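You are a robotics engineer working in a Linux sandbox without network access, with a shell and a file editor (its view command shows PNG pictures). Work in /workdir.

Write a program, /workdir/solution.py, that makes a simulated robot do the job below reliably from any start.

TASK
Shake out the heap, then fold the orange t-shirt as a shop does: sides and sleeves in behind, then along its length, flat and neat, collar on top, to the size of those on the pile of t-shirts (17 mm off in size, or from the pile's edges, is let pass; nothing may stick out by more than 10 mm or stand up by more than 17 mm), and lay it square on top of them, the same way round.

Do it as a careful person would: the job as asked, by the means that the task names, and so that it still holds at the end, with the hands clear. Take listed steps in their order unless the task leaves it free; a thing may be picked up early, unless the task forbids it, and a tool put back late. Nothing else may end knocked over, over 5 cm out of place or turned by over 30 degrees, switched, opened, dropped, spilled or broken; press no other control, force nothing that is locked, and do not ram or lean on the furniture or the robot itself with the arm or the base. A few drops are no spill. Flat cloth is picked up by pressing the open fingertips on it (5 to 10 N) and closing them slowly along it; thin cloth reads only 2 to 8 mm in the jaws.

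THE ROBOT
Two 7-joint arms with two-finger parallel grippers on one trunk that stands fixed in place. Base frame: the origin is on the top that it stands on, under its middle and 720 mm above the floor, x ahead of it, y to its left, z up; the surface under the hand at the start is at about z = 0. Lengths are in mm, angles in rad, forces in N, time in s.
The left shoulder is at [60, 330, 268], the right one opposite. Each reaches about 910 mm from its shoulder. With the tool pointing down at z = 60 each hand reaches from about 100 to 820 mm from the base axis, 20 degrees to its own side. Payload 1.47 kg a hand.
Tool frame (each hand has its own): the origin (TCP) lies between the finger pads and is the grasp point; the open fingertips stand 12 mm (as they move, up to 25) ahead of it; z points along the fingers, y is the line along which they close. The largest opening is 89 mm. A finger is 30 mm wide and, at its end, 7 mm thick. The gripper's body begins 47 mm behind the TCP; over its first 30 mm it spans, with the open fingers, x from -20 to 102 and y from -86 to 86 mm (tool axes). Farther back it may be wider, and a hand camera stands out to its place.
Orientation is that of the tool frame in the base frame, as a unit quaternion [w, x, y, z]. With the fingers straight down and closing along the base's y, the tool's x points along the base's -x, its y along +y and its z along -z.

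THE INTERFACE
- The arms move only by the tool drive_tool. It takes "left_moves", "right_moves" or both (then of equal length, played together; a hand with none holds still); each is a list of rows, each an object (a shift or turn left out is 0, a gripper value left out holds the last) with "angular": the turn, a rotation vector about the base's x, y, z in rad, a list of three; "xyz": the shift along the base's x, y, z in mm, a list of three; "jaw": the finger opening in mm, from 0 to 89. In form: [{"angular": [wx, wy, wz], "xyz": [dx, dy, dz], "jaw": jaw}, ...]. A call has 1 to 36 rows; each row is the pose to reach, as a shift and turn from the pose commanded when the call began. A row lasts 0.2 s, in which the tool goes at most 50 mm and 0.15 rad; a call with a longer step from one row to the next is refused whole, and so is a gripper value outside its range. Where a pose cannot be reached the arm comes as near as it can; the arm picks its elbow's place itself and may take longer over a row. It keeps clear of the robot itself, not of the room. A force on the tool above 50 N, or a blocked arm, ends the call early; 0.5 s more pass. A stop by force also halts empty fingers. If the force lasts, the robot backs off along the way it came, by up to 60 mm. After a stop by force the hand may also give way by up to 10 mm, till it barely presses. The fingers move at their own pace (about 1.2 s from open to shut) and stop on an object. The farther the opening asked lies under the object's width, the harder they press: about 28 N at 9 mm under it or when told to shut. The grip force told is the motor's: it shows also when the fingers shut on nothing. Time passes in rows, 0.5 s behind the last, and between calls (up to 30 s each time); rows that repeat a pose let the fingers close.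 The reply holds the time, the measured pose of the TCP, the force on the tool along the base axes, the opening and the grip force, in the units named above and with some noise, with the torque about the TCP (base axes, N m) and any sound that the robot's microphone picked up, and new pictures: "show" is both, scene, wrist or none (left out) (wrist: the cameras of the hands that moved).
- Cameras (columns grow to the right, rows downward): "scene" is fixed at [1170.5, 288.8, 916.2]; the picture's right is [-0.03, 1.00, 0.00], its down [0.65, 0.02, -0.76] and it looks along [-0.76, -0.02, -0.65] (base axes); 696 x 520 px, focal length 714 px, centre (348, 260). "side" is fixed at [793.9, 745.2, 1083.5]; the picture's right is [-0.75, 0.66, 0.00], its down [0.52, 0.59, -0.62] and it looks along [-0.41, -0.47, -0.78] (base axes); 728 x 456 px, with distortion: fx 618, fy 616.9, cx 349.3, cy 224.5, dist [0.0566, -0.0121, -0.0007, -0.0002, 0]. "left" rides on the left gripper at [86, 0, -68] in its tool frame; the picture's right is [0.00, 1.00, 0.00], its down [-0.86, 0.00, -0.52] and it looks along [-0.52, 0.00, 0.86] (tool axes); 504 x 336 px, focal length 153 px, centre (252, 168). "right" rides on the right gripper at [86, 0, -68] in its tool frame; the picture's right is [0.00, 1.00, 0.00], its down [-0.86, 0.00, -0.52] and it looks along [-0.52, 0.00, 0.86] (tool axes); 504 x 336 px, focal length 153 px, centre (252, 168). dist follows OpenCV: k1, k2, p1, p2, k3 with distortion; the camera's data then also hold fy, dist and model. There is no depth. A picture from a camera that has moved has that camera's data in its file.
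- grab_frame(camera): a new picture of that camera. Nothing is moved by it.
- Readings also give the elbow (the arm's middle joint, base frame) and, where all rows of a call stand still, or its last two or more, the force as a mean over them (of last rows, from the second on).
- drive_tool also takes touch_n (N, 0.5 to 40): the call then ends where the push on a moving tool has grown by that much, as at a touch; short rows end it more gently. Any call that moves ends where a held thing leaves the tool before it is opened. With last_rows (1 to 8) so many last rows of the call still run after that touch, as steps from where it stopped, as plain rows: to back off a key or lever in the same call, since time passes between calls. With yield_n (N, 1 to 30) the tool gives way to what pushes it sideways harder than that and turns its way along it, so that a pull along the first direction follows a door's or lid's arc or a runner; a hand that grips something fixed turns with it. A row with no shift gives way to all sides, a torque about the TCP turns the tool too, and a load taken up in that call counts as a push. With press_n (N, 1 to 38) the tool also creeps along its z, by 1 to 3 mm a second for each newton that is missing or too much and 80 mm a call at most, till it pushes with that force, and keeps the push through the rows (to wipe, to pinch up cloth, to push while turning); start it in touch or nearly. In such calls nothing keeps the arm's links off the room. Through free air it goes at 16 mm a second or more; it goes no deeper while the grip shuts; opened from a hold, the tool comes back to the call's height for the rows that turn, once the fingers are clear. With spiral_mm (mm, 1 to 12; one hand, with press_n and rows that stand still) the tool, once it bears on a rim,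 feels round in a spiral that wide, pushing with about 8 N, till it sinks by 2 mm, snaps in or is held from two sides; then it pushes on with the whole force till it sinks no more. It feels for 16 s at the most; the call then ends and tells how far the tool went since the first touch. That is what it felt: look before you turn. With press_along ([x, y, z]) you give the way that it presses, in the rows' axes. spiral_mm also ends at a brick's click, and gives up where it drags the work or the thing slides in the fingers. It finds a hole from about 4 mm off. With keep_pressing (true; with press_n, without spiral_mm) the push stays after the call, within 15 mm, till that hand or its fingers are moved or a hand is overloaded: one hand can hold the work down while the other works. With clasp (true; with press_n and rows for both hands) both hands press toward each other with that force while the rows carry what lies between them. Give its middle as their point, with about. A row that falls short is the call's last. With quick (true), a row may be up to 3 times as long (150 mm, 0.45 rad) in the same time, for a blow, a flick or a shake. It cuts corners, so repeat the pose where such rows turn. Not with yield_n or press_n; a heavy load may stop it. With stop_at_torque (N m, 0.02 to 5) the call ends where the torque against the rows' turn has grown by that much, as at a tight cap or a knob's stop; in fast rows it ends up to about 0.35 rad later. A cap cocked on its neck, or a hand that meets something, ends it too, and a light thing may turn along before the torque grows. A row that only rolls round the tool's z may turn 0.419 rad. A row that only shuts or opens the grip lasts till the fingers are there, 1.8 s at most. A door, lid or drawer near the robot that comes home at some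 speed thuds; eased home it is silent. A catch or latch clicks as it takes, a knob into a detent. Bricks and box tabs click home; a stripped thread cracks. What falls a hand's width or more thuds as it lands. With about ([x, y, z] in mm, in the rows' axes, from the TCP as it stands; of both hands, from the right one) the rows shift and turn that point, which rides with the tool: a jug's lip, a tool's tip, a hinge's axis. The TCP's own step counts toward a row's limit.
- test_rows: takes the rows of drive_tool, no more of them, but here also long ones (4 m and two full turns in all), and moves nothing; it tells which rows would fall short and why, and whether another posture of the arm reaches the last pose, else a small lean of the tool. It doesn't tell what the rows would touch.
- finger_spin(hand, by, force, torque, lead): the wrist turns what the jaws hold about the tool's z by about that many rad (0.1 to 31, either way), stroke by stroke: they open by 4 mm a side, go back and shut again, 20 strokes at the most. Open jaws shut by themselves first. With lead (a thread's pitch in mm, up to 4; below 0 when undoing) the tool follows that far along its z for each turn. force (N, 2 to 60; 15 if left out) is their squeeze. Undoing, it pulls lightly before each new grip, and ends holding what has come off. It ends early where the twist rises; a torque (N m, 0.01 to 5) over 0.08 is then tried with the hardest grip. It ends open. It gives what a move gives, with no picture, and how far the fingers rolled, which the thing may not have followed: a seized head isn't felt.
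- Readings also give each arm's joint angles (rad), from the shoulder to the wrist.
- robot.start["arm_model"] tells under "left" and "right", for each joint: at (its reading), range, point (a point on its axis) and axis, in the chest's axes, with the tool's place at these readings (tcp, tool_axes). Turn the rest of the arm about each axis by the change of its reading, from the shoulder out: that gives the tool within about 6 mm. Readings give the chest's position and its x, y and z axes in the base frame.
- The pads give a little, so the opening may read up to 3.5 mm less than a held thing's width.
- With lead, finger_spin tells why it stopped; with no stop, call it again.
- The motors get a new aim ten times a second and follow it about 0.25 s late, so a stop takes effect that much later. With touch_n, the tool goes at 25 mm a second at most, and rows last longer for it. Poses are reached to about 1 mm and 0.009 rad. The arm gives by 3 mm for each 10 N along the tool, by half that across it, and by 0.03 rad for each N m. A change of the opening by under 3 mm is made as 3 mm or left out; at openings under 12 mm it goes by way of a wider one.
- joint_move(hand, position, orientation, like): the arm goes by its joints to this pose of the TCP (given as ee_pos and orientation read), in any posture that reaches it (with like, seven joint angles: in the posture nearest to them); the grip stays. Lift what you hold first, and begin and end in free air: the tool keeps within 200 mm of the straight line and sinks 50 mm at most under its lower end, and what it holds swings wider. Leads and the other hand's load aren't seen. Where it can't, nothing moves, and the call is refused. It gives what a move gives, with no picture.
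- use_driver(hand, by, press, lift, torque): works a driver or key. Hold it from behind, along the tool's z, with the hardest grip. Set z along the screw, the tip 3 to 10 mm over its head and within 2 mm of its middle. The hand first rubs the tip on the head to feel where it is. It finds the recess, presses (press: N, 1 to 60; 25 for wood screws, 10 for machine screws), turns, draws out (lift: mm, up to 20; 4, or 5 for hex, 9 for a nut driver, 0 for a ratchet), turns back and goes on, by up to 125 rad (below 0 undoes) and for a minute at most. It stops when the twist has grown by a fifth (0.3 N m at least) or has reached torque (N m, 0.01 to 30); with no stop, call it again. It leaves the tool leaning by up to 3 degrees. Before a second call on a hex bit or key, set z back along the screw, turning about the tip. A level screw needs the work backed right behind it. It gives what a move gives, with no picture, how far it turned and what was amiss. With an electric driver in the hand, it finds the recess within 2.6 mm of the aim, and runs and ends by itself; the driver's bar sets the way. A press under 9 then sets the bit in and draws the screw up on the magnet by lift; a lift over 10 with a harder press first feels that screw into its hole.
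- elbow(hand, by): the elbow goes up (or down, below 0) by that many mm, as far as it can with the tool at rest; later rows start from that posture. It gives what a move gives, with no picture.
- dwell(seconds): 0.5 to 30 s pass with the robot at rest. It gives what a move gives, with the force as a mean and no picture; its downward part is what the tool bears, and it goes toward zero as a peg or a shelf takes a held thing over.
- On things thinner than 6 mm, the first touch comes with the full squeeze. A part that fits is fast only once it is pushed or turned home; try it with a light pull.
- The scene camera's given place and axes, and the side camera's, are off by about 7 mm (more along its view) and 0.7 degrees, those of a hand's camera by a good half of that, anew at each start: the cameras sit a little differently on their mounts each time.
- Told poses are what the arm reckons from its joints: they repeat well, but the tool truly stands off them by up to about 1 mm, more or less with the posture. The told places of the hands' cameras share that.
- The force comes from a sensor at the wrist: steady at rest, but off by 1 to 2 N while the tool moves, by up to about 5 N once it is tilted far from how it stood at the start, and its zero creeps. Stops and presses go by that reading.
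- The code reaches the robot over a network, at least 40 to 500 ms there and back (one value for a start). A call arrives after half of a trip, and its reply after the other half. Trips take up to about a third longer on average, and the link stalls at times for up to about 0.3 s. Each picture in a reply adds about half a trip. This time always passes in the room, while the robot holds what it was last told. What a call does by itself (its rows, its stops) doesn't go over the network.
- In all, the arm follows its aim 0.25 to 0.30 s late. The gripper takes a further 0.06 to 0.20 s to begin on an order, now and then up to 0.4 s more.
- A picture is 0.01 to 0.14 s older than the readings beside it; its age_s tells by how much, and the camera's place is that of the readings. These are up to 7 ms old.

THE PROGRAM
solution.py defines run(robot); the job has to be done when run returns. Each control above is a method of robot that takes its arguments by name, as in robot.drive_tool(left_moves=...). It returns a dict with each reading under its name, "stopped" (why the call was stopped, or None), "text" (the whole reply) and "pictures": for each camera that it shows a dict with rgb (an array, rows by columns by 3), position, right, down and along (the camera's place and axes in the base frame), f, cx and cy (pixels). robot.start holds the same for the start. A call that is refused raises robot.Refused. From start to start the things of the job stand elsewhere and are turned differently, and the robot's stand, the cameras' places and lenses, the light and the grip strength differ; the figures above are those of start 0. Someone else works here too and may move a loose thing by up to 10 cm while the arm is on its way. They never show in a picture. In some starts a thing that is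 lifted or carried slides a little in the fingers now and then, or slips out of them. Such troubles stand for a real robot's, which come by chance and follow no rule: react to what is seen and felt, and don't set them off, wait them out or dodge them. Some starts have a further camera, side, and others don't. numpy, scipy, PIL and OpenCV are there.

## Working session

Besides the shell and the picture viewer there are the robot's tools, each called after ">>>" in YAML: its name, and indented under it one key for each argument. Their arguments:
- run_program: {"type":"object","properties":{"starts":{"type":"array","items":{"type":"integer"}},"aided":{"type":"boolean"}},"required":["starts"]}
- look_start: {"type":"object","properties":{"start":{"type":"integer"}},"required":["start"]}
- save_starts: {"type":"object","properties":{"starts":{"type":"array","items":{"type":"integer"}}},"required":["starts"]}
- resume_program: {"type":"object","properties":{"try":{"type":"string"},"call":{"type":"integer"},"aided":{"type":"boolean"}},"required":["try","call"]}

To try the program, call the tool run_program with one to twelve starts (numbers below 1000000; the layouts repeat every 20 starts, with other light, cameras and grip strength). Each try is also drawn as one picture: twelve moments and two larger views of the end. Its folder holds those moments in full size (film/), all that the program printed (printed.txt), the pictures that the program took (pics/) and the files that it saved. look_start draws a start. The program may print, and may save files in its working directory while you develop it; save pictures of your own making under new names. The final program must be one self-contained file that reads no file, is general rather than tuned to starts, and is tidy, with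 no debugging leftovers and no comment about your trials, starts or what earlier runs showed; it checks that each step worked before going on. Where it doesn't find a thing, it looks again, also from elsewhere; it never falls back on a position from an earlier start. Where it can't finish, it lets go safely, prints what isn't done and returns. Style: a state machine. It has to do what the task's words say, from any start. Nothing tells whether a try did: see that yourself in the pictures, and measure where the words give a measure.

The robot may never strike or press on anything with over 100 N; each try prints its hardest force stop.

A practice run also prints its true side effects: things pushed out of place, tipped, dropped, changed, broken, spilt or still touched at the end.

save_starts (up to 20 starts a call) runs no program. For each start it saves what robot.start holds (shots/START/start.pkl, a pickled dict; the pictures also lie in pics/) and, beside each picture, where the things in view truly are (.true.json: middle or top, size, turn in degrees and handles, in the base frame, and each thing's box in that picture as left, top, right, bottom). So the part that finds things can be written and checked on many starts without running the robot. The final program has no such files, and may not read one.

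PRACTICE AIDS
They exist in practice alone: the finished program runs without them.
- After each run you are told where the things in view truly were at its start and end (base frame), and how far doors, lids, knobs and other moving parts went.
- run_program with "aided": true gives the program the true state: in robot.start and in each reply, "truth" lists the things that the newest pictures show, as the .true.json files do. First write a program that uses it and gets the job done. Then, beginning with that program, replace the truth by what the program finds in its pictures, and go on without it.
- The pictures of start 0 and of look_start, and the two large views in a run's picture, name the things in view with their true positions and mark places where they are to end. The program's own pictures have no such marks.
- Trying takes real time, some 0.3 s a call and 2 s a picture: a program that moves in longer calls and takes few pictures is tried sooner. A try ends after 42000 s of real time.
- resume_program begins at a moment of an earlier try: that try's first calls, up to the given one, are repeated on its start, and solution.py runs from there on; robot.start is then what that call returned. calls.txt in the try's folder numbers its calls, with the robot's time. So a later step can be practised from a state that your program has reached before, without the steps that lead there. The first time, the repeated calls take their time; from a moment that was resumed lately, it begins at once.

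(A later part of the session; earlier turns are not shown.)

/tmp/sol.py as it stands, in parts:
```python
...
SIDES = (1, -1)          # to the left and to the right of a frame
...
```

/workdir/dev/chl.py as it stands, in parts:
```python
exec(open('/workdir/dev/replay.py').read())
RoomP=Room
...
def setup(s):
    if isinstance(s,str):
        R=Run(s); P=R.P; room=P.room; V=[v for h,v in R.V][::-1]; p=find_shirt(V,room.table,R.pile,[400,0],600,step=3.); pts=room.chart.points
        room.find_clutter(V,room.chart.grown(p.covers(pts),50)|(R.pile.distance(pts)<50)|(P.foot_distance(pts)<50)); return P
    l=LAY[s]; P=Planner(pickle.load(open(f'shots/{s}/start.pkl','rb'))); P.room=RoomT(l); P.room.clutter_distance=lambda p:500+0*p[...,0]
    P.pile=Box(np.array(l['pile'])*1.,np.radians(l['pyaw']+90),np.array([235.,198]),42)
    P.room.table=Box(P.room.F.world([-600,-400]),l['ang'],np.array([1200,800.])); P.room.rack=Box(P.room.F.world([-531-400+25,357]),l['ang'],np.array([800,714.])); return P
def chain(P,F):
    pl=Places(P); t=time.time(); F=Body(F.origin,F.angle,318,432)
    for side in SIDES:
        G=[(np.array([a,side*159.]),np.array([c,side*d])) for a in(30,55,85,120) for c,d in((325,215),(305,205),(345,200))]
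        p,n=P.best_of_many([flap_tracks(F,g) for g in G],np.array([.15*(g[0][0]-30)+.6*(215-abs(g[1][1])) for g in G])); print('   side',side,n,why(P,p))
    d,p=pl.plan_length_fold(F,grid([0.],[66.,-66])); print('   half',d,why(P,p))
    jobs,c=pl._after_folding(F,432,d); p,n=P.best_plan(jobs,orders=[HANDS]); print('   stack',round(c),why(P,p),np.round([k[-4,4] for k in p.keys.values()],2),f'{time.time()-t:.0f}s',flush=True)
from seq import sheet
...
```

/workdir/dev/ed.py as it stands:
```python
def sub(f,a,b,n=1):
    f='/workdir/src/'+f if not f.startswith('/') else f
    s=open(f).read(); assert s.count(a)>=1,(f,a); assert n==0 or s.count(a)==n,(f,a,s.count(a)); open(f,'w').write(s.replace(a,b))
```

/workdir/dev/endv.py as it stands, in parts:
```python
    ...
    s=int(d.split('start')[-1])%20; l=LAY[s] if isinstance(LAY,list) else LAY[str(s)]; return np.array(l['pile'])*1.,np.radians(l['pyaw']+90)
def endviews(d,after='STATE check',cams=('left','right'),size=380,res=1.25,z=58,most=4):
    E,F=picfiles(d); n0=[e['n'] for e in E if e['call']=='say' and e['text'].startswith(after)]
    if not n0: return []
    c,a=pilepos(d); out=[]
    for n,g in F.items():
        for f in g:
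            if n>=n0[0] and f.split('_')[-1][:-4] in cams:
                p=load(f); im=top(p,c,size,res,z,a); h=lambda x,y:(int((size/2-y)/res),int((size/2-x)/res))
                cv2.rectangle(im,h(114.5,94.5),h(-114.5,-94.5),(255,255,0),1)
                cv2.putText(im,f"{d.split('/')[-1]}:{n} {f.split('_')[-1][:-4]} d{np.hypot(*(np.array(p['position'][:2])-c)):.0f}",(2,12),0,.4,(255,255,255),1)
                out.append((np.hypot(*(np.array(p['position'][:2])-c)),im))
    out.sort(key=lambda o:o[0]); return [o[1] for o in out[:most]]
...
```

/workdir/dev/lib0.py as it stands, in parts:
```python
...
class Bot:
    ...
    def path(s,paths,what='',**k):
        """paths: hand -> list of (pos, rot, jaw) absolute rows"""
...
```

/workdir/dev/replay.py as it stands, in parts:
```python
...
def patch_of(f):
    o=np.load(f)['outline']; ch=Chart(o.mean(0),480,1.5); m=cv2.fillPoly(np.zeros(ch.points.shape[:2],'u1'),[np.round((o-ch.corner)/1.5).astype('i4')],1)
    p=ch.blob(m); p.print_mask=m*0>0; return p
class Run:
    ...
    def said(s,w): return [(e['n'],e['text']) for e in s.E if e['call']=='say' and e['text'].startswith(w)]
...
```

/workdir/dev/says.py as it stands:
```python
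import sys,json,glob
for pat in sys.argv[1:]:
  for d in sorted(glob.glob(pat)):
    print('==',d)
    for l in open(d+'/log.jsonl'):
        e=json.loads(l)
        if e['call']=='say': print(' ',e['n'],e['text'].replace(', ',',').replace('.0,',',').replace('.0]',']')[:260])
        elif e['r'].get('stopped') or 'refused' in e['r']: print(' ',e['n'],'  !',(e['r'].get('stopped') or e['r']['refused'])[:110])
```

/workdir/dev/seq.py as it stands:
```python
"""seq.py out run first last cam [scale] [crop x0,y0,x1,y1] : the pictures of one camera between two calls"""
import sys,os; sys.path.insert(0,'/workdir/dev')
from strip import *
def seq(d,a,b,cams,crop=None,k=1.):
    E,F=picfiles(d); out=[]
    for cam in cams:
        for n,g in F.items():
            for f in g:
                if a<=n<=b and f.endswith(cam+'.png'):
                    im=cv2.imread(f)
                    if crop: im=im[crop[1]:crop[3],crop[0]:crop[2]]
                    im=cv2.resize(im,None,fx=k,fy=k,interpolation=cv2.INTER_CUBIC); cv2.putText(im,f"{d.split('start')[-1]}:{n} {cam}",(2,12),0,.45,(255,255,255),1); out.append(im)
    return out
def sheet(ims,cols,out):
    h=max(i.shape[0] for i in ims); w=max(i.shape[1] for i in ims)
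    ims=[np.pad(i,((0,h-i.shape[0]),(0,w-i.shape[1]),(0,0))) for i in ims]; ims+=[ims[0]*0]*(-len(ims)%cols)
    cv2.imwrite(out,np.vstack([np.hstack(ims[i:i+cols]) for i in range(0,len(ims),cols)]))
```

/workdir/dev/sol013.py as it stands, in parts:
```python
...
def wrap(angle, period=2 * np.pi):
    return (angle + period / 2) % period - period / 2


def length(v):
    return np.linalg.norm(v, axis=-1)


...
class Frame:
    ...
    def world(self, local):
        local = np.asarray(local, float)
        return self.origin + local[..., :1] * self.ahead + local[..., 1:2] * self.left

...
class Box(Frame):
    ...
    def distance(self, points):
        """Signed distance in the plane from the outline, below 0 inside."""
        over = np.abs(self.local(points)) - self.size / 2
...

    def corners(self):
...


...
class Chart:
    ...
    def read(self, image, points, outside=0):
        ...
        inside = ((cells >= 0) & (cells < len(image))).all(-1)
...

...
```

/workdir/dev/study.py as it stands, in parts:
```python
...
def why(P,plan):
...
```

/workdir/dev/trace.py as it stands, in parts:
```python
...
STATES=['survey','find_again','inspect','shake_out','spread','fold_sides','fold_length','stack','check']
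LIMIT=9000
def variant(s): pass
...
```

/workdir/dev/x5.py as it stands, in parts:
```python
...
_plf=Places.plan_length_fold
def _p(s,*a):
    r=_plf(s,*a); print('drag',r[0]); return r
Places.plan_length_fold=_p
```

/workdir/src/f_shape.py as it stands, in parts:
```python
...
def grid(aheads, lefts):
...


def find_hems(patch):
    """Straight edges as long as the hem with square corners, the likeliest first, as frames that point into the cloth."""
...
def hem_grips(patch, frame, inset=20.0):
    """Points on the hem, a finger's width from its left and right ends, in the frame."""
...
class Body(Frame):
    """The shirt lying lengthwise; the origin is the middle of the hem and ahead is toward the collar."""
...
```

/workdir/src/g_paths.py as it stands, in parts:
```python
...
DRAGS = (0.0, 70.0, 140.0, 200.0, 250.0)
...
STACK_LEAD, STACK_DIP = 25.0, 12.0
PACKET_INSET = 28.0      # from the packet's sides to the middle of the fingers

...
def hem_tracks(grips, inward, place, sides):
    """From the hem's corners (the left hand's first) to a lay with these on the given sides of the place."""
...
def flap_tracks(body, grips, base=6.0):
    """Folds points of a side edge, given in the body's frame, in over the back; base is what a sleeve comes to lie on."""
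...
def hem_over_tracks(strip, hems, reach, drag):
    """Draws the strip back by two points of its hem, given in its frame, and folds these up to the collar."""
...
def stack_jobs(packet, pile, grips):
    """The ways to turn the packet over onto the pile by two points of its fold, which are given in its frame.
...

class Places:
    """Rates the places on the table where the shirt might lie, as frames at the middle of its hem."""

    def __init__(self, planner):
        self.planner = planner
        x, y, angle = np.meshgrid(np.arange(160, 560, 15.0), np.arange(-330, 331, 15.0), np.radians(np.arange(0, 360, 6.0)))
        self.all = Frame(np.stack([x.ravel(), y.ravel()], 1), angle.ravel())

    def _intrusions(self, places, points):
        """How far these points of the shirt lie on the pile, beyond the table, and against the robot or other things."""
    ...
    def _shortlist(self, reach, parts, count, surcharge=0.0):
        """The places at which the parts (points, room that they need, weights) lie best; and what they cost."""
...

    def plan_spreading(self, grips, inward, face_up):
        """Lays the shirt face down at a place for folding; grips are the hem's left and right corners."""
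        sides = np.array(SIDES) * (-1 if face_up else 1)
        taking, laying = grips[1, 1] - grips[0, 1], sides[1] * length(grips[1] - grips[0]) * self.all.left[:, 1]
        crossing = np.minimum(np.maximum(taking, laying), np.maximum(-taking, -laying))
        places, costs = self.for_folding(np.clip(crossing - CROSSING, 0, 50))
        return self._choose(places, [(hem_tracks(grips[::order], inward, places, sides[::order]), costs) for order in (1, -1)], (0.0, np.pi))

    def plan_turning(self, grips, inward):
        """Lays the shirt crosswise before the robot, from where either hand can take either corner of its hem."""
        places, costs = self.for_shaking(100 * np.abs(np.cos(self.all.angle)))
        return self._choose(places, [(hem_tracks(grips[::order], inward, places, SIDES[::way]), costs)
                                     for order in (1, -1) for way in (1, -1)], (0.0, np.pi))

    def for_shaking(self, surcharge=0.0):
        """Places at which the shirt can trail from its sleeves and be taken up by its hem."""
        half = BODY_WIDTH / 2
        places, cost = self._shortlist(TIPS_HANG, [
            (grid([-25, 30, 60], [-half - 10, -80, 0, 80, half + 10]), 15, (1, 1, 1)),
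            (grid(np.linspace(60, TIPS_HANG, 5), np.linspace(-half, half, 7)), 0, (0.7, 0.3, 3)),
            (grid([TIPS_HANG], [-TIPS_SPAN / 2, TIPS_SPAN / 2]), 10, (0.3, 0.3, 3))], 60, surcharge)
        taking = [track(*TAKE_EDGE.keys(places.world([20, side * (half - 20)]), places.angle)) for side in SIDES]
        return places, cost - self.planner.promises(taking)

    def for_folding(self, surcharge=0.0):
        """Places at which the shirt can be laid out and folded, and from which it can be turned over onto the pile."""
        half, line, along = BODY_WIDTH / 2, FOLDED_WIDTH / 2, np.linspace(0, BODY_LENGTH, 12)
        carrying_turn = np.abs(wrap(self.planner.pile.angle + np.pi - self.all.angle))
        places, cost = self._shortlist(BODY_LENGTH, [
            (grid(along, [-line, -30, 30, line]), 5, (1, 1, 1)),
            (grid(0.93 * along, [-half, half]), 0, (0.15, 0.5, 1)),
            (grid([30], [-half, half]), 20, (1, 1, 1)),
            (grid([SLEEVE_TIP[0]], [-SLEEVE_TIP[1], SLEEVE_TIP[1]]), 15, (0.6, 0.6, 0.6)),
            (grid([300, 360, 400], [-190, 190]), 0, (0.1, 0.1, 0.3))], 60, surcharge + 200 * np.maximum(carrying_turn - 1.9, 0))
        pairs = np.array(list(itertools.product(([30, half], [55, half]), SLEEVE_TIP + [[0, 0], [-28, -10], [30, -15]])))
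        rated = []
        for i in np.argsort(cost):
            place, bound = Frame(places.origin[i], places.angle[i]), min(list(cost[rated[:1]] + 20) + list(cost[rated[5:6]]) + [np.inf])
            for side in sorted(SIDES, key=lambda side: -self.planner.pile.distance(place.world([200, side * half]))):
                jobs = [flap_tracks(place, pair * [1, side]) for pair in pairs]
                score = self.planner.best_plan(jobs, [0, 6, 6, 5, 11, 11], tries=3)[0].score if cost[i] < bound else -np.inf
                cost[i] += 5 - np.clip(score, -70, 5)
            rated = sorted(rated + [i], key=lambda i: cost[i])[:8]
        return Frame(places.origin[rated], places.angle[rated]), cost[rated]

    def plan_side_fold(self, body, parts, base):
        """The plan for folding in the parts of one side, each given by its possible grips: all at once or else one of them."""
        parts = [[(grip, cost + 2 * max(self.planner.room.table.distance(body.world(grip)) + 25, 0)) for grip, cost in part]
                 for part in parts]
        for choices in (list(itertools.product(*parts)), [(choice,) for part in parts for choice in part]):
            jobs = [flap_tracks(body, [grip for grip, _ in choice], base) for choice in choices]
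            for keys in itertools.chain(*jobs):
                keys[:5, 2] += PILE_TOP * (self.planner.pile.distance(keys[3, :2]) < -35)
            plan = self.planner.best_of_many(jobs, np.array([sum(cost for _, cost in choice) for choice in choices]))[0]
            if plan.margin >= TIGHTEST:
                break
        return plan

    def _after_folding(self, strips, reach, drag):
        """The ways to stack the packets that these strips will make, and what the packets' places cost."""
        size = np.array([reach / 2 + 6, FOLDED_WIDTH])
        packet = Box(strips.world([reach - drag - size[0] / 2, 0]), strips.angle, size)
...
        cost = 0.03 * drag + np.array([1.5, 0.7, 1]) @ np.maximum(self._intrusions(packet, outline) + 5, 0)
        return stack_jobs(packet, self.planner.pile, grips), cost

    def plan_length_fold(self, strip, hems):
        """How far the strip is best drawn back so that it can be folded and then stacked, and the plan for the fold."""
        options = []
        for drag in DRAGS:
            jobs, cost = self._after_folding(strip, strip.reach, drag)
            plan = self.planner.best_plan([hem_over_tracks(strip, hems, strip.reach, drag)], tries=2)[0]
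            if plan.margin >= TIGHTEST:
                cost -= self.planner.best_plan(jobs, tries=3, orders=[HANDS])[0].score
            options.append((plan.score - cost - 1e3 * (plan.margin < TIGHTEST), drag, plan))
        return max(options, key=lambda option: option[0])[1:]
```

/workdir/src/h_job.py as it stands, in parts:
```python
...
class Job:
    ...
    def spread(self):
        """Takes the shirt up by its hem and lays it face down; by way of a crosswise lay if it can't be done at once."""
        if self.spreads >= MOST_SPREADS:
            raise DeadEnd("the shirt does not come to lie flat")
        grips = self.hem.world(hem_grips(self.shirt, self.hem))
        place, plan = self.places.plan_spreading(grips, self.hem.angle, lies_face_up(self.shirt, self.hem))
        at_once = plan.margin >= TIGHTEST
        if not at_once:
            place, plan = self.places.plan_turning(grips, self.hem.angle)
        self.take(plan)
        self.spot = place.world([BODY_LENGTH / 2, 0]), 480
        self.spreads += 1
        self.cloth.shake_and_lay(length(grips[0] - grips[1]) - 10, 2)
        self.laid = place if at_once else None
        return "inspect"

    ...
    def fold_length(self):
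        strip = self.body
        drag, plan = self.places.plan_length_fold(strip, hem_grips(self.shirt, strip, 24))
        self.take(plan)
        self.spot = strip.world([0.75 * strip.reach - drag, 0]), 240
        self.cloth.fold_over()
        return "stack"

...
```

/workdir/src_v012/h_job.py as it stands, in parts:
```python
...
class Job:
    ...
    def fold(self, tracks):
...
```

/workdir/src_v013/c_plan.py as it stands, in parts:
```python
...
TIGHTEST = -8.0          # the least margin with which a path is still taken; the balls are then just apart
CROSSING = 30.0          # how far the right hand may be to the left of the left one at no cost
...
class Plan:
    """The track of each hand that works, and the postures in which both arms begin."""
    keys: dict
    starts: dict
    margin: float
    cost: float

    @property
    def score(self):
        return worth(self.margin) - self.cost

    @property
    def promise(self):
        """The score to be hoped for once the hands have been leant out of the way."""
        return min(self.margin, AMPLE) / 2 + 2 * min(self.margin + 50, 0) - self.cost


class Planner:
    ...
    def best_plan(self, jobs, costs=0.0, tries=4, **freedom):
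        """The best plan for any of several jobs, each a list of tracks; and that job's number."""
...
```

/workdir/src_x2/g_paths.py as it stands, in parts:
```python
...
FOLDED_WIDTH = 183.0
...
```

```bash
cd /workdir; cat > /tmp/e4.py <<'E'
import sys; sys.path.insert(0,'/workdir/dev')
from ed import sub
s=open('/workdir/src/g_paths.py').read()
a=s.index('    def plan_spreading'); b=s.index('    def plan_turning')
s=s[:a]+'''    def plan_spreading(self, grips, inward, face_up):
        """The best place for folding, and the plan that lays the shirt there face down, if that can be done in one go.
        The grips are the hem's left and right corners. All later steps are tried out at each place that may yet be best."""
        sides = np.array(SIDES) * (-1 if face_up else 1)
        surcharge = np.minimum(crossing(grips[0] - grips[1], sides[0] * length(grips[0] - grips[1]) * self.all.left), DETOUR)
        places, costs = self.for_folding(surcharge)
        best = np.inf, None, None
        for i in np.argsort(costs):
            place, cost = Body(places.origin[i], places.angle[i]), costs[i]
            for lack in (self._lack_at_outer_side, self._lack_at_inner_side, self._lack_along):
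                cost += lack(place) if cost < best[0] - 6 else np.inf
            if cost < best[0] - 6:
                plan = self.planner.best_plan([hem_tracks(grips[::order], inward, place, sides[::order]) for order in (1, -1)], orders=[HANDS])[0]
                best = min(best, (cost + min(plan.lack, DETOUR), place, plan if plan.lack < DETOUR else None), key=lambda entry: entry[0])
        return best[1:]

    def _lack_at_side(self, body, outer):
        side = max(SIDES, key=lambda side: outer * self.planner.pile.distance(body.world([BODY_LENGTH / 2, side * BODY_WIDTH / 2])))
        pairs = itertools.product(grid([30, 55], [BODY_WIDTH / 2]), SLEEVE_TIP + [[0, 0], [-28, -10], [30, -15]])
        return self.planner.best_plan([flap_tracks(body, np.array(pair) * [1, side]) for pair in pairs], [0, 6, 6, 5, 11, 11], tries=3)[0].lack

'''+s[b:]
s=s.replace('''            for lack in (self._lack_at_outer_side, self._lack_at_inner_side, self._lack_along):
                cost += lack(place) if cost < best[0] - 6 else np.inf
''','''            for outer in (1, -1):
                cost += self._lack_at_side(place, outer) if cost < best[0] - 6 else np.inf
            if cost < best[0] - 6:
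                cost += self.plan_length_fold(place, grid([0.0], np.array(SIDES) * (FOLDED_WIDTH / 2 - 28)))[0]
''')
a=s.index('    def for_folding'); b=s.index('    def plan_side_fold')
s=s[:a]+'''    def for_folding(self, surcharge):
        """Places at which the shirt has room to be folded, and from which it can be turned over onto the pile."""
        half, line, along = BODY_WIDTH / 2, FOLDED_WIDTH / 2, np.linspace(0, BODY_LENGTH, 12)
        span = FOLDED_WIDTH - 2 * PACKET_INSET
        surcharge = (surcharge + 3 * crossing(span * self.all.left, -span * self.planner.pile.left)
                     + 200 * np.maximum(np.abs(wrap(self.planner.pile.angle + np.pi - self.all.angle)) - 1.9, 0))
        return self._shortlist(BODY_LENGTH, [
            (grid(along, [-line, -30, 30, line]), 5, (1, 1, 1)),
            (grid(0.93 * along, [-half, half]), 0, (0.15, 0.5, 1)),
            (grid([30], [-half, half]), 20, (1, 1, 1)),
            (grid([SLEEVE_TIP[0]], [-SLEEVE_TIP[1], SLEEVE_TIP[1]]), 15, (0.6, 0.6, 0.6)),
            (grid([300, 360, 400], [-190, 190]), 0, (0.1, 0.1, 0.3))], 50, surcharge)

'''+s[b:]
a=s.index('    def _after_folding')
s=s[:a]+'''    def plan_length_fold(self, strip, hems):
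        """What the best way to fold the strip and then stack it lacks, how far it first draws the strip back, and the plan for the fold."""
        size = np.array([strip.reach / 2 + 6, FOLDED_WIDTH])
        grips = grid([-size[0] / 2], np.array(SIDES) * (size[1] / 2 - PACKET_INSET))
        outline = grid(np.linspace(-0.6, 0.5, 5) * size[0], [-size[1] / 2, size[1] / 2])
        best = np.inf, None, None
        for drag in DRAGS:
            packet = Box(strip.world([strip.reach - drag - size[0] / 2, 0]), strip.angle, size)
            cost = 0.03 * drag + np.array([1.5, 0.7, 1]) @ np.maximum(self._intrusions(packet, outline) + 5, 0)
            if cost < best[0] - 3:
                plan = self.planner.best_plan([hem_over_tracks(strip, hems, strip.reach, drag)], tries=2)[0]
                cost += plan.lack + 100 * (plan.margin < TIGHTEST)
            if cost < best[0] - 3:
                cost += self.planner.best_plan(stack_jobs(packet, self.planner.pile, grips), tries=3, orders=[HANDS])[0].lack
                best = min(best, (cost, drag, plan), key=lambda entry: entry[0])
        return best
'''
s=s.replace('''class Places:''','''def crossing(before, after):
    """By how much too far the hands must cross if the line between their grips goes from the one to the other."""
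    before, after = before[..., 1], after[..., 1]
    return np.maximum(np.minimum(np.maximum(before, after), np.maximum(-before, -after)) - CROSSING, 0)


class Places:''')
s=s.replace('PACKET_INSET = 28.0','DETOUR = 50.0            # what it costs to lay the shirt down once more on its way\nPACKET_INSET = 28.0')
open('/workdir/src/g_paths.py','w').write(s)
sub('c_plan.py','''    @property
    def promise(self):''','''    @property
    def lack(self):
        """How far the score falls short of a comfortable plan's."""
        return np.clip(3 - self.score, 0, 100)

    @property
    def promise(self):''')
sub('h_job.py','''        at_once = plan.margin >= TIGHTEST
''','''        at_once = plan is not None
''')
sub('h_job.py','drag, plan = self.places.plan_length_fold(','_, drag, plan = self.places.plan_length_fold(')
sub('/workdir/dev/x5.py',"r=_plf(s,*a); print('drag',r[0]); return r","return _plf(s,*a)")
E
python3 /tmp/e4.py; cat > /tmp/rp.py <<'E'
exec(open('/workdir/dev/chl.py').read())
for s in sys.argv[1:]:
    s,up=s.split(':'); d=f'runs/{s}'; P=setup(d); R=Run(d); n,t=[x for x in R.said('STATE spread')][0]; z=[f for f in sorted(glob.glob(d+'/patch*.npz')) if int(f[-7:-4])<=n][-1]
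    p=patch_of(z); hem=find_hems(p)[0]; grips=hem.world(hem_grips(p,hem)); pr=[t for m,t in R.said('LOOK') if m<=n][-1].split()[-1]
    t=time.time(); pl=Places(P); F,plan=pl.plan_spreading(grips,hem.angle,up=='u')
    print('==',s,'print',pr,'hem',np.round(hem.origin),round(np.degrees(hem.angle)),'->',np.round(F.origin),round(np.degrees(F.angle)),plan and why(P,plan),f'{time.time()-t:.0f}s',flush=True)
    print('     lacks',[round(pl._lack_at_side(F,o)) for o in(1,-1)],np.round(pl.plan_length_fold(F,grid([0.],[62.,-62]))[:2]),flush=True)
E
(timeout 570 python3 /tmp/rp.py 013_start4:d 013_start26:d 013_start3:u 013_start49:d 013_start62:u > /tmp/o1 2>&1 &  timeout 570 python3 /tmp/rp.py 013_start14:d 013_start37:d 013_start0:u 013_start55:d 013_start67:u > /tmp/o2 2>&1; wait); cat /tmp/o1 /tmp/o2 | cut -c1-170
```

```text
== 013_start4 print 133 hem [415. 143.] -137 -> [451.  61.] 156 9/1 lr  282s
     lacks [4, 2] [ 11. 140.]
== 013_start26 print 0 hem [385. 107.] -128 -> [518. -99.] 144 14/2 lr  34s
     lacks [7, 2] [10. 70.]
== 013_start3 print 0 hem [435. 323.] -90 -> [559. 233.] 186 13/1 lr  54s
     lacks [3, 2] [14. 70.]
== 013_start49 print 0 hem [345. 192.] -124 -> [578. -99.] 144 11/1 lr  104s
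== 013_start14 print 0 hem [343. 147.] -129 -> [488. -84.] 144 14/1 lr  111s
     lacks [5, 2] [17. 70.]
== 013_start37 print 0 hem [403.  82.] -129 -> [ 503. -102.] 138 26/1 lr  206s
     lacks [10, 5] [ 12. 200.]
```

```bash
cd /workdir; cat /tmp/o1 /tmp/o2 | cut -c1-200; cat dev/env.py dev/head.py | head -30; cat > /tmp/prof.py <<'E'
exec(open('/workdir/dev/chl.py').read())
import cProfile,pstats
P=setup('runs/013_start26'); pl=Places(P); F=Body(np.array([518.,-99]),np.radians(144))
pr=cProfile.Profile(); pr.enable()
t=time.time(); pl._lack_at_side(F,1); pl._lack_at_side(F,-1); print(time.time()-t); pl.plan_length_fold(F,grid([0.],[62.,-62])); print(time.time()-t); pl.for_folding(0.); print(time.time()-t)
pr.disable(); pstats.Stats(pr).sort_stats('tottime').print_stats(14)
E
python3 /tmp/prof.py 2>&1 | cut -c1-150 | tail -28
```

```text
== 013_start4 print 133 hem [415. 143.] -137 -> [451.  61.] 156 9/1 lr  282s
     lacks [4, 2] [ 11. 140.]
== 013_start26 print 0 hem [385. 107.] -128 -> [518. -99.] 144 14/2 lr  34s
     lacks [7, 2] [10. 70.]
== 013_start3 print 0 hem [435. 323.] -90 -> [559. 233.] 186 13/1 lr  54s
     lacks [3, 2] [14. 70.]
== 013_start49 print 0 hem [345. 192.] -124 -> [578. -99.] 144 11/1 lr  104s
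== 013_start14 print 0 hem [343. 147.] -129 -> [488. -84.] 144 14/1 lr  111s
     lacks [5, 2] [17. 70.]
== 013_start37 print 0 hem [403.  82.] -129 -> [ 503. -102.] 138 26/1 lr  206s
     lacks [10, 5] [ 12. 200.]
import sys,json,pickle,time,glob; sys.path.insert(0,'/workdir/dev')
import numpy as np
LAY={int(k):v for k,v in json.load(open('/workdir/dev/layouts.json')).items()}
def source(parts='abc'):
    return ''.join(open(f).read() for f in sorted(glob.glob('/workdir/src/?_*.py')) if f.split('/')[-1][0] in parts)
import os as _o
for _k in('OMP_NUM_THREADS','OPENBLAS_NUM_THREADS'): _o.environ[_k]='1'
4.778454542160034
22.17307472229004
24.835838079452515
         7173979 function calls in 24.836 seconds

   Ordered by: internal time
   List reduced from 312 to 14 due to restriction <14>

   ncalls  tottime  percall  cumtime  percall filename:lineno(function)
    48496    5.520    0.000    6.042    0.000 <string>:165(_links)
    11696    3.043    0.000   17.220    0.001 <string>:189(step)
    72688    2.261    0.000    2.261    0.000 {method 'reduce' of 'numpy.ufunc' objects}
    98590    1.177    0.000    1.177    0.000 {built-in method numpy._core._multiarray_umath.c_einsum}
    47884    0.933    0.000    2.178    0.000 <string>:175(_geometry)
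     1411    0.707    0.001    1.060    0.001 <string>:129(ball_gap)
      612    0.398    0.001    0.864    0.001 <string>:183(balls)
```

```bash
cd /workdir; cat > /tmp/e5.py <<'E'
import sys; sys.path.insert(0,'/workdir/dev')
from ed import sub
sub('g_paths.py','''                best = min(best, (cost, drag, plan), key=lambda entry: entry[0])
        return best
''','''                best = min(best, (cost, drag, plan), key=lambda entry: entry[0])
            if best[0] < enough:
                break
        return best
''')
sub('g_paths.py','def plan_length_fold(self, strip, hems):','def plan_length_fold(self, strip, hems, enough=0.0):')
sub('g_paths.py','''cost += self.plan_length_fold(place, grid([0.0], np.array(SIDES) * (FOLDED_WIDTH / 2 - 28)))[0]''','''cost += max(self.plan_length_fold(place, hems, 25)[0] - 25, 0)''')
sub('g_paths.py','''        best = np.inf, None, None
        for i in np.argsort(costs):''','''        hems, best = grid([0.0], np.array(SIDES) * (FOLDED_WIDTH / 2 - 28)), (np.inf, None, None)
        for i in np.argsort(costs):''')
sub('g_paths.py','best[0] - 6','best[0] - 9',0)
E
python3 /tmp/e5.py; cat > dev/x6.py <<'E'
def variant(s):
    global STACK_LEAD,STACK_DIP
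    if s in (69,75,56,122,46,57): STACK_LEAD,STACK_DIP=10.0,0.0
E
cat /tmp/relax2.py; dev/build.sh /tmp/sol.py dev/xlib.py dev/xtra.py dev/x5.py dev/x6.py /tmp/relax2.py
(timeout 500 python3 /tmp/rp.py 013_start62:u 013_start0:u 013_start55:d 013_start67:u > /tmp/o1 2>&1 &  timeout 500 python3 dev/mock.py /tmp/sol.py 51 > /tmp/o2 2>&1; wait); cat /tmp/o1; tail -25 /tmp/o2 | cut -c1-170
```

```text
_pp=Places.plan_spreading; _ps=Places.plan_shaking; _last={}
def _a(s,*a): r=_ps(s,*a); _last['p']=r[0]; _last['k']=.75; return r
def _b(s,*a): r=_pp(s,*a); _last['p']=r[0]; _last['k']=1; return r
Places.plan_shaking=_a; Places.plan_spreading=_b
def _tele(f):
    def g(s,*a):
        try: return f(s,*a)
        finally:
            c=s.hands.robot._r.cloth; p=_last['p']; x=p.world(c.uv*[_last['k'],-1]); c.x=at_height(x,np.maximum(c.ground(at_height(x,0)),0)+2); c.v*=0; c.calm=99
    return g
Job.shake_out=_tele(Job.shake_out); Job.spread=_tele(Job.spread)
lies_face_up=lambda p,h:False
== 013_start62 print 0 hem [ 359. -164.] 32 -> [377.  69.] 276 5/2 lr  99s
     lacks [0, 1] [0. 0.]
== 013_start0 print 1926 hem [279.  99.] 145 -> [155.  26.] 300 None 371s
     lacks [3, 1] [ 5. 70.]
=== start 51
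shake_out: the shirt slipped from the fingers
Not done well: the shirt is folded, but it lies 44 mm off the pile's edges, and its size is not that of the others, and a part of it sticks out.
=== 51: t=210 active=59 real=316 worst=(5, 'right pile', 71) on pile: [-88. -97.] [108. 101.] neck [88.  2.]
```

```bash
cd /workdir; sed -i 's/(0.1, 0.1, 0.3))\], 50, surcharge)/(0.1, 0.1, 0.3))], 36, surcharge)/' src/g_paths.py; grep -n "36, surcharge" src/g_paths.py | wc -l; sed -i 's/^LIMIT=9000/LIMIT=11000/' dev/trace.py; dev/build.sh solution.py dev/xlib.py dev/xtra.py dev/x5.py dev/x6.py; python3 -c "import ast;ast.parse(open('/workdir/solution.py').read())"; cp solution.py dev/sol017.py; rm -rf src_v017; cp -r src src_v017; pkill -f rp.py
```

```text
1
```

>>> run_program:
  starts: [69,71,75,59,56,45,122,127,46,34,57,23]
  aided: true

```text
start 69: the program ran to its end; ended at 346 s after 135 calls; force stops 0; side effects: none; picture: runs/017_start69/film.png
truly, at the start (base frame, mm): orange t-shirt middle [485.0, 63.0, 32.0], its own corners (two of the hem, then the upper outer ends) [[427.0, 9.0, 1.0], [477.0, 62.0, 1.0], [587.0, 20.0, 1.0], [393.0, 86.0, 1.0]], the middle of its top edge [563.0, 101.0, 5.0], 21% lying open; folded yellow t-shirt middle [270.0, -174.0, 31.0], turned -50.0 degrees; folded grey t-shirt middle [286.0, -178.0, 10.0], turned -53.0 degrees
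truly, at the end (base frame, mm): orange t-shirt middle [264.0, -184.0, 57.0], its own corners (two of the hem, then the upper outer ends) [[318.0, -98.0, 53.0], [333.0, -157.0, 58.0], [331.0, -212.0, 53.0], [265.0, -125.0, 61.0]], the middle of its top edge [360.0, -125.0, 43.0], 26% lying open
The shirt lies folded on the pile.

start 71: the program ran to its end; ended at 431 s after 155 calls; force stops 0; side effects: none; picture: runs/017_start71/film.png
truly, at the start (base frame, mm): orange t-shirt middle [450.0, 73.0, 32.0], its own corners (two of the hem, then the upper outer ends) [[392.0, 19.0, 1.0], [443.0, 71.0, 1.0], [551.0, 27.0, 1.0], [359.0, 98.0, 1.0]], the middle of its top edge [530.0, 108.0, 5.0], 21% lying open; folded yellow t-shirt middle [269.0, -192.0, 31.0], turned -74.0 degrees; folded grey t-shirt middle [277.0, -194.0, 10.0], turned -76.0 degrees
truly, at the end (base frame, mm): orange t-shirt middle [250.0, -196.0, 56.0], its own corners (two of the hem, then the upper outer ends) [[314.0, -119.0, 51.0], [326.0, -232.0, 53.0], [291.0, -211.0, 60.0], [233.0, -160.0, 55.0]], the middle of its top edge [375.0, -150.0, 43.0], 30% lying open
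fold_length: the fingers did not catch the cloth
The shirt lies folded on the pile.

start 75: the program ran to its end; ended at 385 s after 136 calls; force stops 0; side effects: none; picture: runs/017_start75/film.png
truly, at the start (base frame, mm): orange t-shirt middle [445.0, 65.0, 32.0], its own corners (two of the hem, then the upper outer ends) [[399.0, 1.0, 1.0], [438.0, 62.0, 1.0], [553.0, 42.0, 1.0], [351.0, 71.0, 1.0]], the middle of its top edge [515.0, 117.0, 5.0], 21% lying open; folded yellow t-shirt middle [302.0, -214.0, 31.0], turned -45.0 degrees; folded grey t-shirt middle [315.0, -213.0, 10.0], turned -47.0 degrees; apple middle [387.0, 538.0, 79.0], turned 13.0 degrees
truly, at the end (base frame, mm): orange t-shirt middle [291.0, -222.0, 56.0], its own corners (two of the hem, then the upper outer ends) [[315.0, -145.0, 47.0], [359.0, -204.0, 52.0], [333.0, -237.0, 55.0], [333.0, -183.0, 45.0]], the middle of its top edge [389.0, -143.0, 43.0], 29% lying open
The shirt lies folded on the pile.

start 59: the program ran to its end; ended at 385 s after 137 calls; force stops 0; side effects: none; picture: runs/017_start59/film.png
truly, at the start (base frame, mm): orange t-shirt middle [581.0, -48.0, 32.0], its own corners (two of the hem, then the upper outer ends) [[517.0, -95.0, 1.0], [573.0, -49.0, 1.0], [676.0, -103.0, 1.0], [492.0, -14.0, 1.0]], the middle of its top edge [663.0, -21.0, 5.0], 21% lying open; folded yellow t-shirt middle [318.0, -224.0, 31.0], turned -51.0 degrees; folded grey t-shirt middle [334.0, -228.0, 10.0], turned -53.0 degrees; apple middle [457.0, 468.0, 79.0], turned 13.0 degrees; apple middle [390.0, 535.0, 76.0], turned 154.0 degrees; apple middle [525.0, 540.0, 78.0], turned -82.0 degrees
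truly, at the end (base frame, mm): orange t-shirt middle [306.0, -231.0, 57.0], its own corners (two of the hem, then the upper outer ends) [[340.0, -139.0, 46.0], [385.0, -221.0, 55.0], [328.0, -231.0, 71.0], [307.0, -209.0, 48.0]], the middle of its top edge [395.0, -142.0, 43.0], 29% lying open; apple middle [457.0, 468.0, 79.0], turned 13.0 degrees
The shirt lies folded on the pile.

start 56: the program ran to its end; ended at 379 s after 135 calls; force stops 0; side effects: none; picture: runs/017_start56/film.png
truly, at the start (base frame, mm): orange t-shirt middle [543.0, 19.0, 32.0], its own corners (two of the hem, then the upper outer ends) [[492.0, -42.0, 1.0], [536.0, 17.0, 1.0], [649.0, -12.0, 1.0], [449.0, 32.0, 1.0]], the middle of its top edge [617.0, 65.0, 5.0], 21% lying open; folded yellow t-shirt middle [265.0, -213.0, 31.0], turned -35.0 degrees; folded grey t-shirt middle [274.0, -203.0, 10.0], turned -38.0 degrees; apple middle [387.0, 538.0, 79.0], turned 13.0 degrees
truly, at the end (base frame, mm): orange t-shirt middle [256.0, -219.0, 56.0], its own corners (two of the hem, then the upper outer ends) [[266.0, -135.0, 48.0], [314.0, -181.0, 46.0], [340.0, -211.0, 52.0], [254.0, -190.0, 56.0]], the middle of its top edge [319.0, -114.0, 43.0], 29% lying open
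The shirt lies folded on the pile.

start 45: the program ran to its end; ended at 345 s after 138 calls; force stops 0; side effects: none; picture: runs/017_start45/film.png
truly, at the start (base frame, mm): orange t-shirt middle [548.0, -10.0, 32.0], its own corners (two of the hem, then the upper outer ends) [[510.0, -79.0, 1.0], [542.0, -13.0, 1.0], [658.0, -20.0, 1.0], [454.0, -15.0, 1.0]], the middle of its top edge [612.0, 49.0, 5.0], 20% lying open; folded yellow t-shirt middle [368.0, -212.0, 31.0], turned -37.0 degrees; folded grey t-shirt middle [378.0, -203.0, 10.0], turned -39.0 degrees; apple middle [457.0, 468.0, 79.0], turned 13.0 degrees; apple middle [390.0, 535.0, 76.0], turned 154.0 degrees; apple middle [525.0, 540.0, 78.0], turned -82.0 degrees
truly, at the end (base frame, mm): orange t-shirt middle [366.0, -224.0, 58.0], its own corners (two of the hem, then the upper outer ends) [[362.0, -155.0, 46.0], [425.0, -217.0, 49.0], [438.0, -244.0, 56.0], [396.0, -179.0, 46.0]], the middle of its top edge [428.0, -113.0, 42.0], 28% lying open; folded yellow t-shirt middle [368.0, -212.0, 31.0], turned -37.0 degrees; apple middle [457.0, 468.0, 79.0], turned 13.0 degrees
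The shirt lies folded on the pile.

start 122: the program ran to its end; ended at 348 s after 135 calls; force stops 0; side effects: none; picture: runs/017_start122/film.png
truly, at the start (base frame, mm): orange t-shirt middle [658.0, 272.0, 32.0], its own corners (two of the hem, then the upper outer ends) [[683.0, 196.0, 1.0], [656.0, 264.0, 1.0], [741.0, 345.0, 1.0], [598.0, 199.0, 1.0]], the middle of its top edge [658.0, 359.0, 5.0], 21% lying open; apple middle [193.0, 554.0, 79.0], turned 58.0 degrees; apple middle [189.0, 653.0, 78.0], turned -37.0 degrees; apple middle [97.0, 554.0, 76.0], turned -161.0 degrees; folded yellow t-shirt middle [664.0, 16.0, 31.0], turned 2.0 degrees; apple middle [192.0, 751.0, 76.0], turned -171.0 degrees; apple middle [97.0, 652.0, 78.0], turned 14.0 degrees; folded grey t-shirt middle [670.0, 26.0, 10.0], turned -1.0 degrees
truly, at the end (base frame, mm): orange t-shirt middle [667.0, 8.0, 57.0], its own corners (two of the hem, then the upper outer ends) [[640.0, 76.0, 46.0], [758.0, 82.0, 47.0], [686.0, 32.0, 68.0], [631.0, 43.0, 65.0]], the middle of its top edge [664.0, 124.0, 43.0], 30% lying open
Not done well: the shirt is folded, but it lies 22 mm off the pile's edges, and a part of it sticks out.

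start 127: the program ran to its end; ended at 436 s after 171 calls; force stops 0; side effects: none; picture: runs/017_start127/film.png
truly, at the start (base frame, mm): orange t-shirt middle [668.0, 273.0, 32.0], its own corners (two of the hem, then the upper outer ends) [[681.0, 195.0, 1.0], [666.0, 266.0, 1.0], [761.0, 333.0, 1.0], [598.0, 210.0, 1.0]], the middle of its top edge [682.0, 359.0, 5.0], 21% lying open; folded yellow t-shirt middle [612.0, 12.0, 31.0], turned 20.0 degrees; apple middle [193.0, 554.0, 79.0], turned 58.0 degrees; folded grey t-shirt middle [614.0, 25.0, 10.0], turned 18.0 degrees; apple middle [97.0, 554.0, 76.0], turned -161.0 degrees; apple middle [189.0, 653.0, 78.0], turned -37.0 degrees; date stamp middle [-70.0, 550.0, 339.0], turned 90.0 degrees; apple middle [98.0, 652.0, 78.0], turned 14.0 degrees
truly, at the end (base frame, mm): orange t-shirt middle [624.0, 2.0, 58.0], its own corners (two of the hem, then the upper outer ends) [[504.0, 53.0, 54.0], [638.0, 76.0, 48.0], [655.0, 46.0, 64.0], [648.0, 53.0, 61.0]], the middle of its top edge [590.0, 112.0, 43.0], 26% lying open
truly, parts that move: top apple tray slides from 0 (shut) to 336 (open) mm: 0 at the start, 0 to 0 on the way, 0 at the end
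fold_sides: a hand met something on its way down
fold_sides: a hand met something on its way down
fold_sides: a hand met something on its way down
The shirt lies folded on the pile.

start 46: the program ran to its end; ended at 357 s after 148 calls; force stops 0; side effects: none; picture: runs/017_start46/film.png
truly, at the start (base frame, mm): orange t-shirt middle [412.0, 58.0, 32.0], its own corners (two of the hem, then the upper outer ends) [[366.0, -7.0, 1.0], [405.0, 54.0, 1.0], [520.0, 35.0, 1.0], [317.0, 62.0, 1.0]], the middle of its top edge [482.0, 109.0, 5.0], 21% lying open; folded yellow t-shirt middle [244.0, -190.0, 31.0], turned -53.0 degrees; folded grey t-shirt middle [261.0, -195.0, 10.0], turned -55.0 degrees; apple middle [316.0, 538.0, 79.0], turned 13.0 degrees
truly, at the end (base frame, mm): orange t-shirt middle [220.0, -207.0, 56.0], its own corners (two of the hem, then the upper outer ends) [[251.0, -119.0, 46.0], [296.0, -169.0, 52.0], [284.0, -231.0, 63.0], [179.0, -196.0, 57.0]], the middle of its top edge [325.0, -133.0, 43.0], 29% lying open
The shirt lies folded on the pile.

start 34: the program ran to its end; ended at 354 s after 146 calls; force stops 0; side effects: none; picture: runs/017_start34/film.png
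truly, at the start (base frame, mm): orange t-shirt middle [459.0, 12.0, 32.0], its own corners (two of the hem, then the upper outer ends) [[392.0, -29.0, 1.0], [452.0, 12.0, 1.0], [549.0, -51.0, 1.0], [374.0, 54.0, 1.0]], the middle of its top edge [544.0, 32.0, 5.0], 20% lying open; folded yellow t-shirt middle [225.0, -164.0, 31.0], turned -39.0 degrees; folded grey t-shirt middle [237.0, -157.0, 10.0], turned -42.0 degrees
truly, at the end (base frame, mm): orange t-shirt middle [213.0, -179.0, 57.0], its own corners (two of the hem, then the upper outer ends) [[216.0, -26.0, 38.0], [276.0, -149.0, 55.0], [289.0, -190.0, 54.0], [206.0, -162.0, 46.0]], the middle of its top edge [294.0, -91.0, 43.0], 28% lying open
The shirt lies folded on the pile.

start 57: the program ran to its end; ended at 402 s after 162 calls; force stops 0; side effects: none; picture: runs/017_start57/film.png
truly, at the start (base frame, mm): orange t-shirt middle [447.0, 31.0, 32.0], its own corners (two of the hem, then the upper outer ends) [[400.0, -33.0, 1.0], [440.0, 28.0, 1.0], [555.0, 5.0, 1.0], [353.0, 38.0, 1.0]], the middle of its top edge [519.0, 81.0, 5.0], 20% lying open; folded yellow t-shirt middle [200.0, -139.0, 31.0], turned -28.0 degrees; folded grey t-shirt middle [210.0, -129.0, 10.0], turned -31.0 degrees; apple middle [316.0, 538.0, 79.0], turned 13.0 degrees; apple middle [383.0, 611.0, 78.0], turned -82.0 degrees
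truly, at the end (base frame, mm): orange t-shirt middle [185.0, -146.0, 56.0], its own corners (two of the hem, then the upper outer ends) [[166.0, -38.0, 44.0], [245.0, -116.0, 53.0], [302.0, -139.0, 49.0], [120.0, -98.0, 54.0]], the middle of its top edge [227.0, -36.0, 43.0], 27% lying open
stack: the hands have no room to take the shirt there
stack: the hands have no room to take the shirt there
Not done well: the shirt is folded, but a part of it sticks out.

start 23: the program ran to its end; ended at 415 s after 166 calls; force stops 0; side effects: none; picture: runs/017_start23/film.png
truly, at the start (base frame, mm): orange t-shirt middle [399.0, 286.0, 32.0], its own corners (two of the hem, then the upper outer ends) [[406.0, 207.0, 1.0], [396.0, 279.0, 1.0], [497.0, 338.0, 1.0], [324.0, 229.0, 1.0]], the middle of its top edge [420.0, 370.0, 5.0], 21% lying open; folded yellow t-shirt middle [405.0, 4.0, 31.0], turned 0.0 degrees; folded grey t-shirt middle [414.0, 14.0, 10.0], turned -2.0 degrees
truly, at the end (base frame, mm): orange t-shirt middle [395.0, 0.0, 57.0], its own corners (two of the hem, then the upper outer ends) [[365.0, 61.0, 50.0], [433.0, 56.0, 50.0], [391.0, 64.0, 47.0], [348.0, 19.0, 55.0]], the middle of its top edge [374.0, 126.0, 25.0], 30% lying open
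The shirt lies folded on the pile.
```

```bash
cd /workdir; python3 dev/endv.py view/a.png 1 runs/017_start{69,75,56,122,46,57,71,59,45,127,34,23}; python3 dev/says.py 'runs/017_*' | grep -E "^==|TRUE z57|STATE check" | cut -c1-150 | paste - - - | sed 's/== runs.017_start//; s/STATE check//' | cut -c1-200
```

```text
122	  127  t 331.1 real 4754	  132 TRUE z57 [[62,19,46],[61,-99,47],[29,30,65],[15,-25,68],[108,-8,43]] top 79.0 open 0.3
127	  163  t 423.0 real 5793	  168 TRUE z57 [[79,85,54],[51,-48,48],[26,-49,61],[17,-53,64],[102,-17,43]] top 84.0 open 0.26
23	  158  t 402.0 real 6372	  163 TRUE z57 [[59,37,50],[51,-31,50],[17,56,55],[61,11,47],[123,26,25]] top 79.0 open 0.3
34	  137  t 335.1 real 5583	  143 TRUE z57 [[94,104,38],[45,-24,55],[-12,19,46],[23,-61,54],[100,2,43]] top 85.0 open 0.28
45	  129  t 329.2 real 6062	  134 TRUE z57 [[42,36,46],[28,-51,49],[42,-6,46],[13,-77,56],[115,6,42]] top 82.0 open 0.28
46	  139  t 334.9 real 5401	  145 TRUE z57 [[50,48,46],[54,-20,52],[-54,32,57],[6,-60,63],[99,-9,43]] top 79.0 open 0.29
56	  127  t 364.0 real 5701	  132 TRUE z57 [[67,42,48],[55,-24,46],[14,21,56],[45,-62,52],[114,9,43]] top 79.0 open 0.29
57	  154  t 387.3 real 5597	  159 TRUE z57 [[76,76,44],[42,-30,53],[2,89,54],[47,-91,49],[106,22,43]] top 80.0 open 0.27
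59	  129  t 369.0 real 6287	  134 TRUE z57 [[74,47,46],[54,-44,55],[3,16,48],[5,-15,71],[114,9,43]] top 80.0 open 0.29
69	  127  t 329.2 real 6045	  132 TRUE z57 [[82,39,53],[61,-18,58],[23,47,61],[28,-62,53],[101,-7,43]] top 82.0 open 0.26
71	  147  t 413.1 real 5826	  152 TRUE z57 [[65,56,51],[44,-55,53],[-24,41,55],[17,-25,60],[115,9,43]] top 79.0 open 0.3
75	  128  t 369.2 real 5800	  133 TRUE z57 [[61,37,47],[48,-36,52],[46,-2,45],[6,-39,55],[113,-16,43]] top 77.0 open 0.29
```

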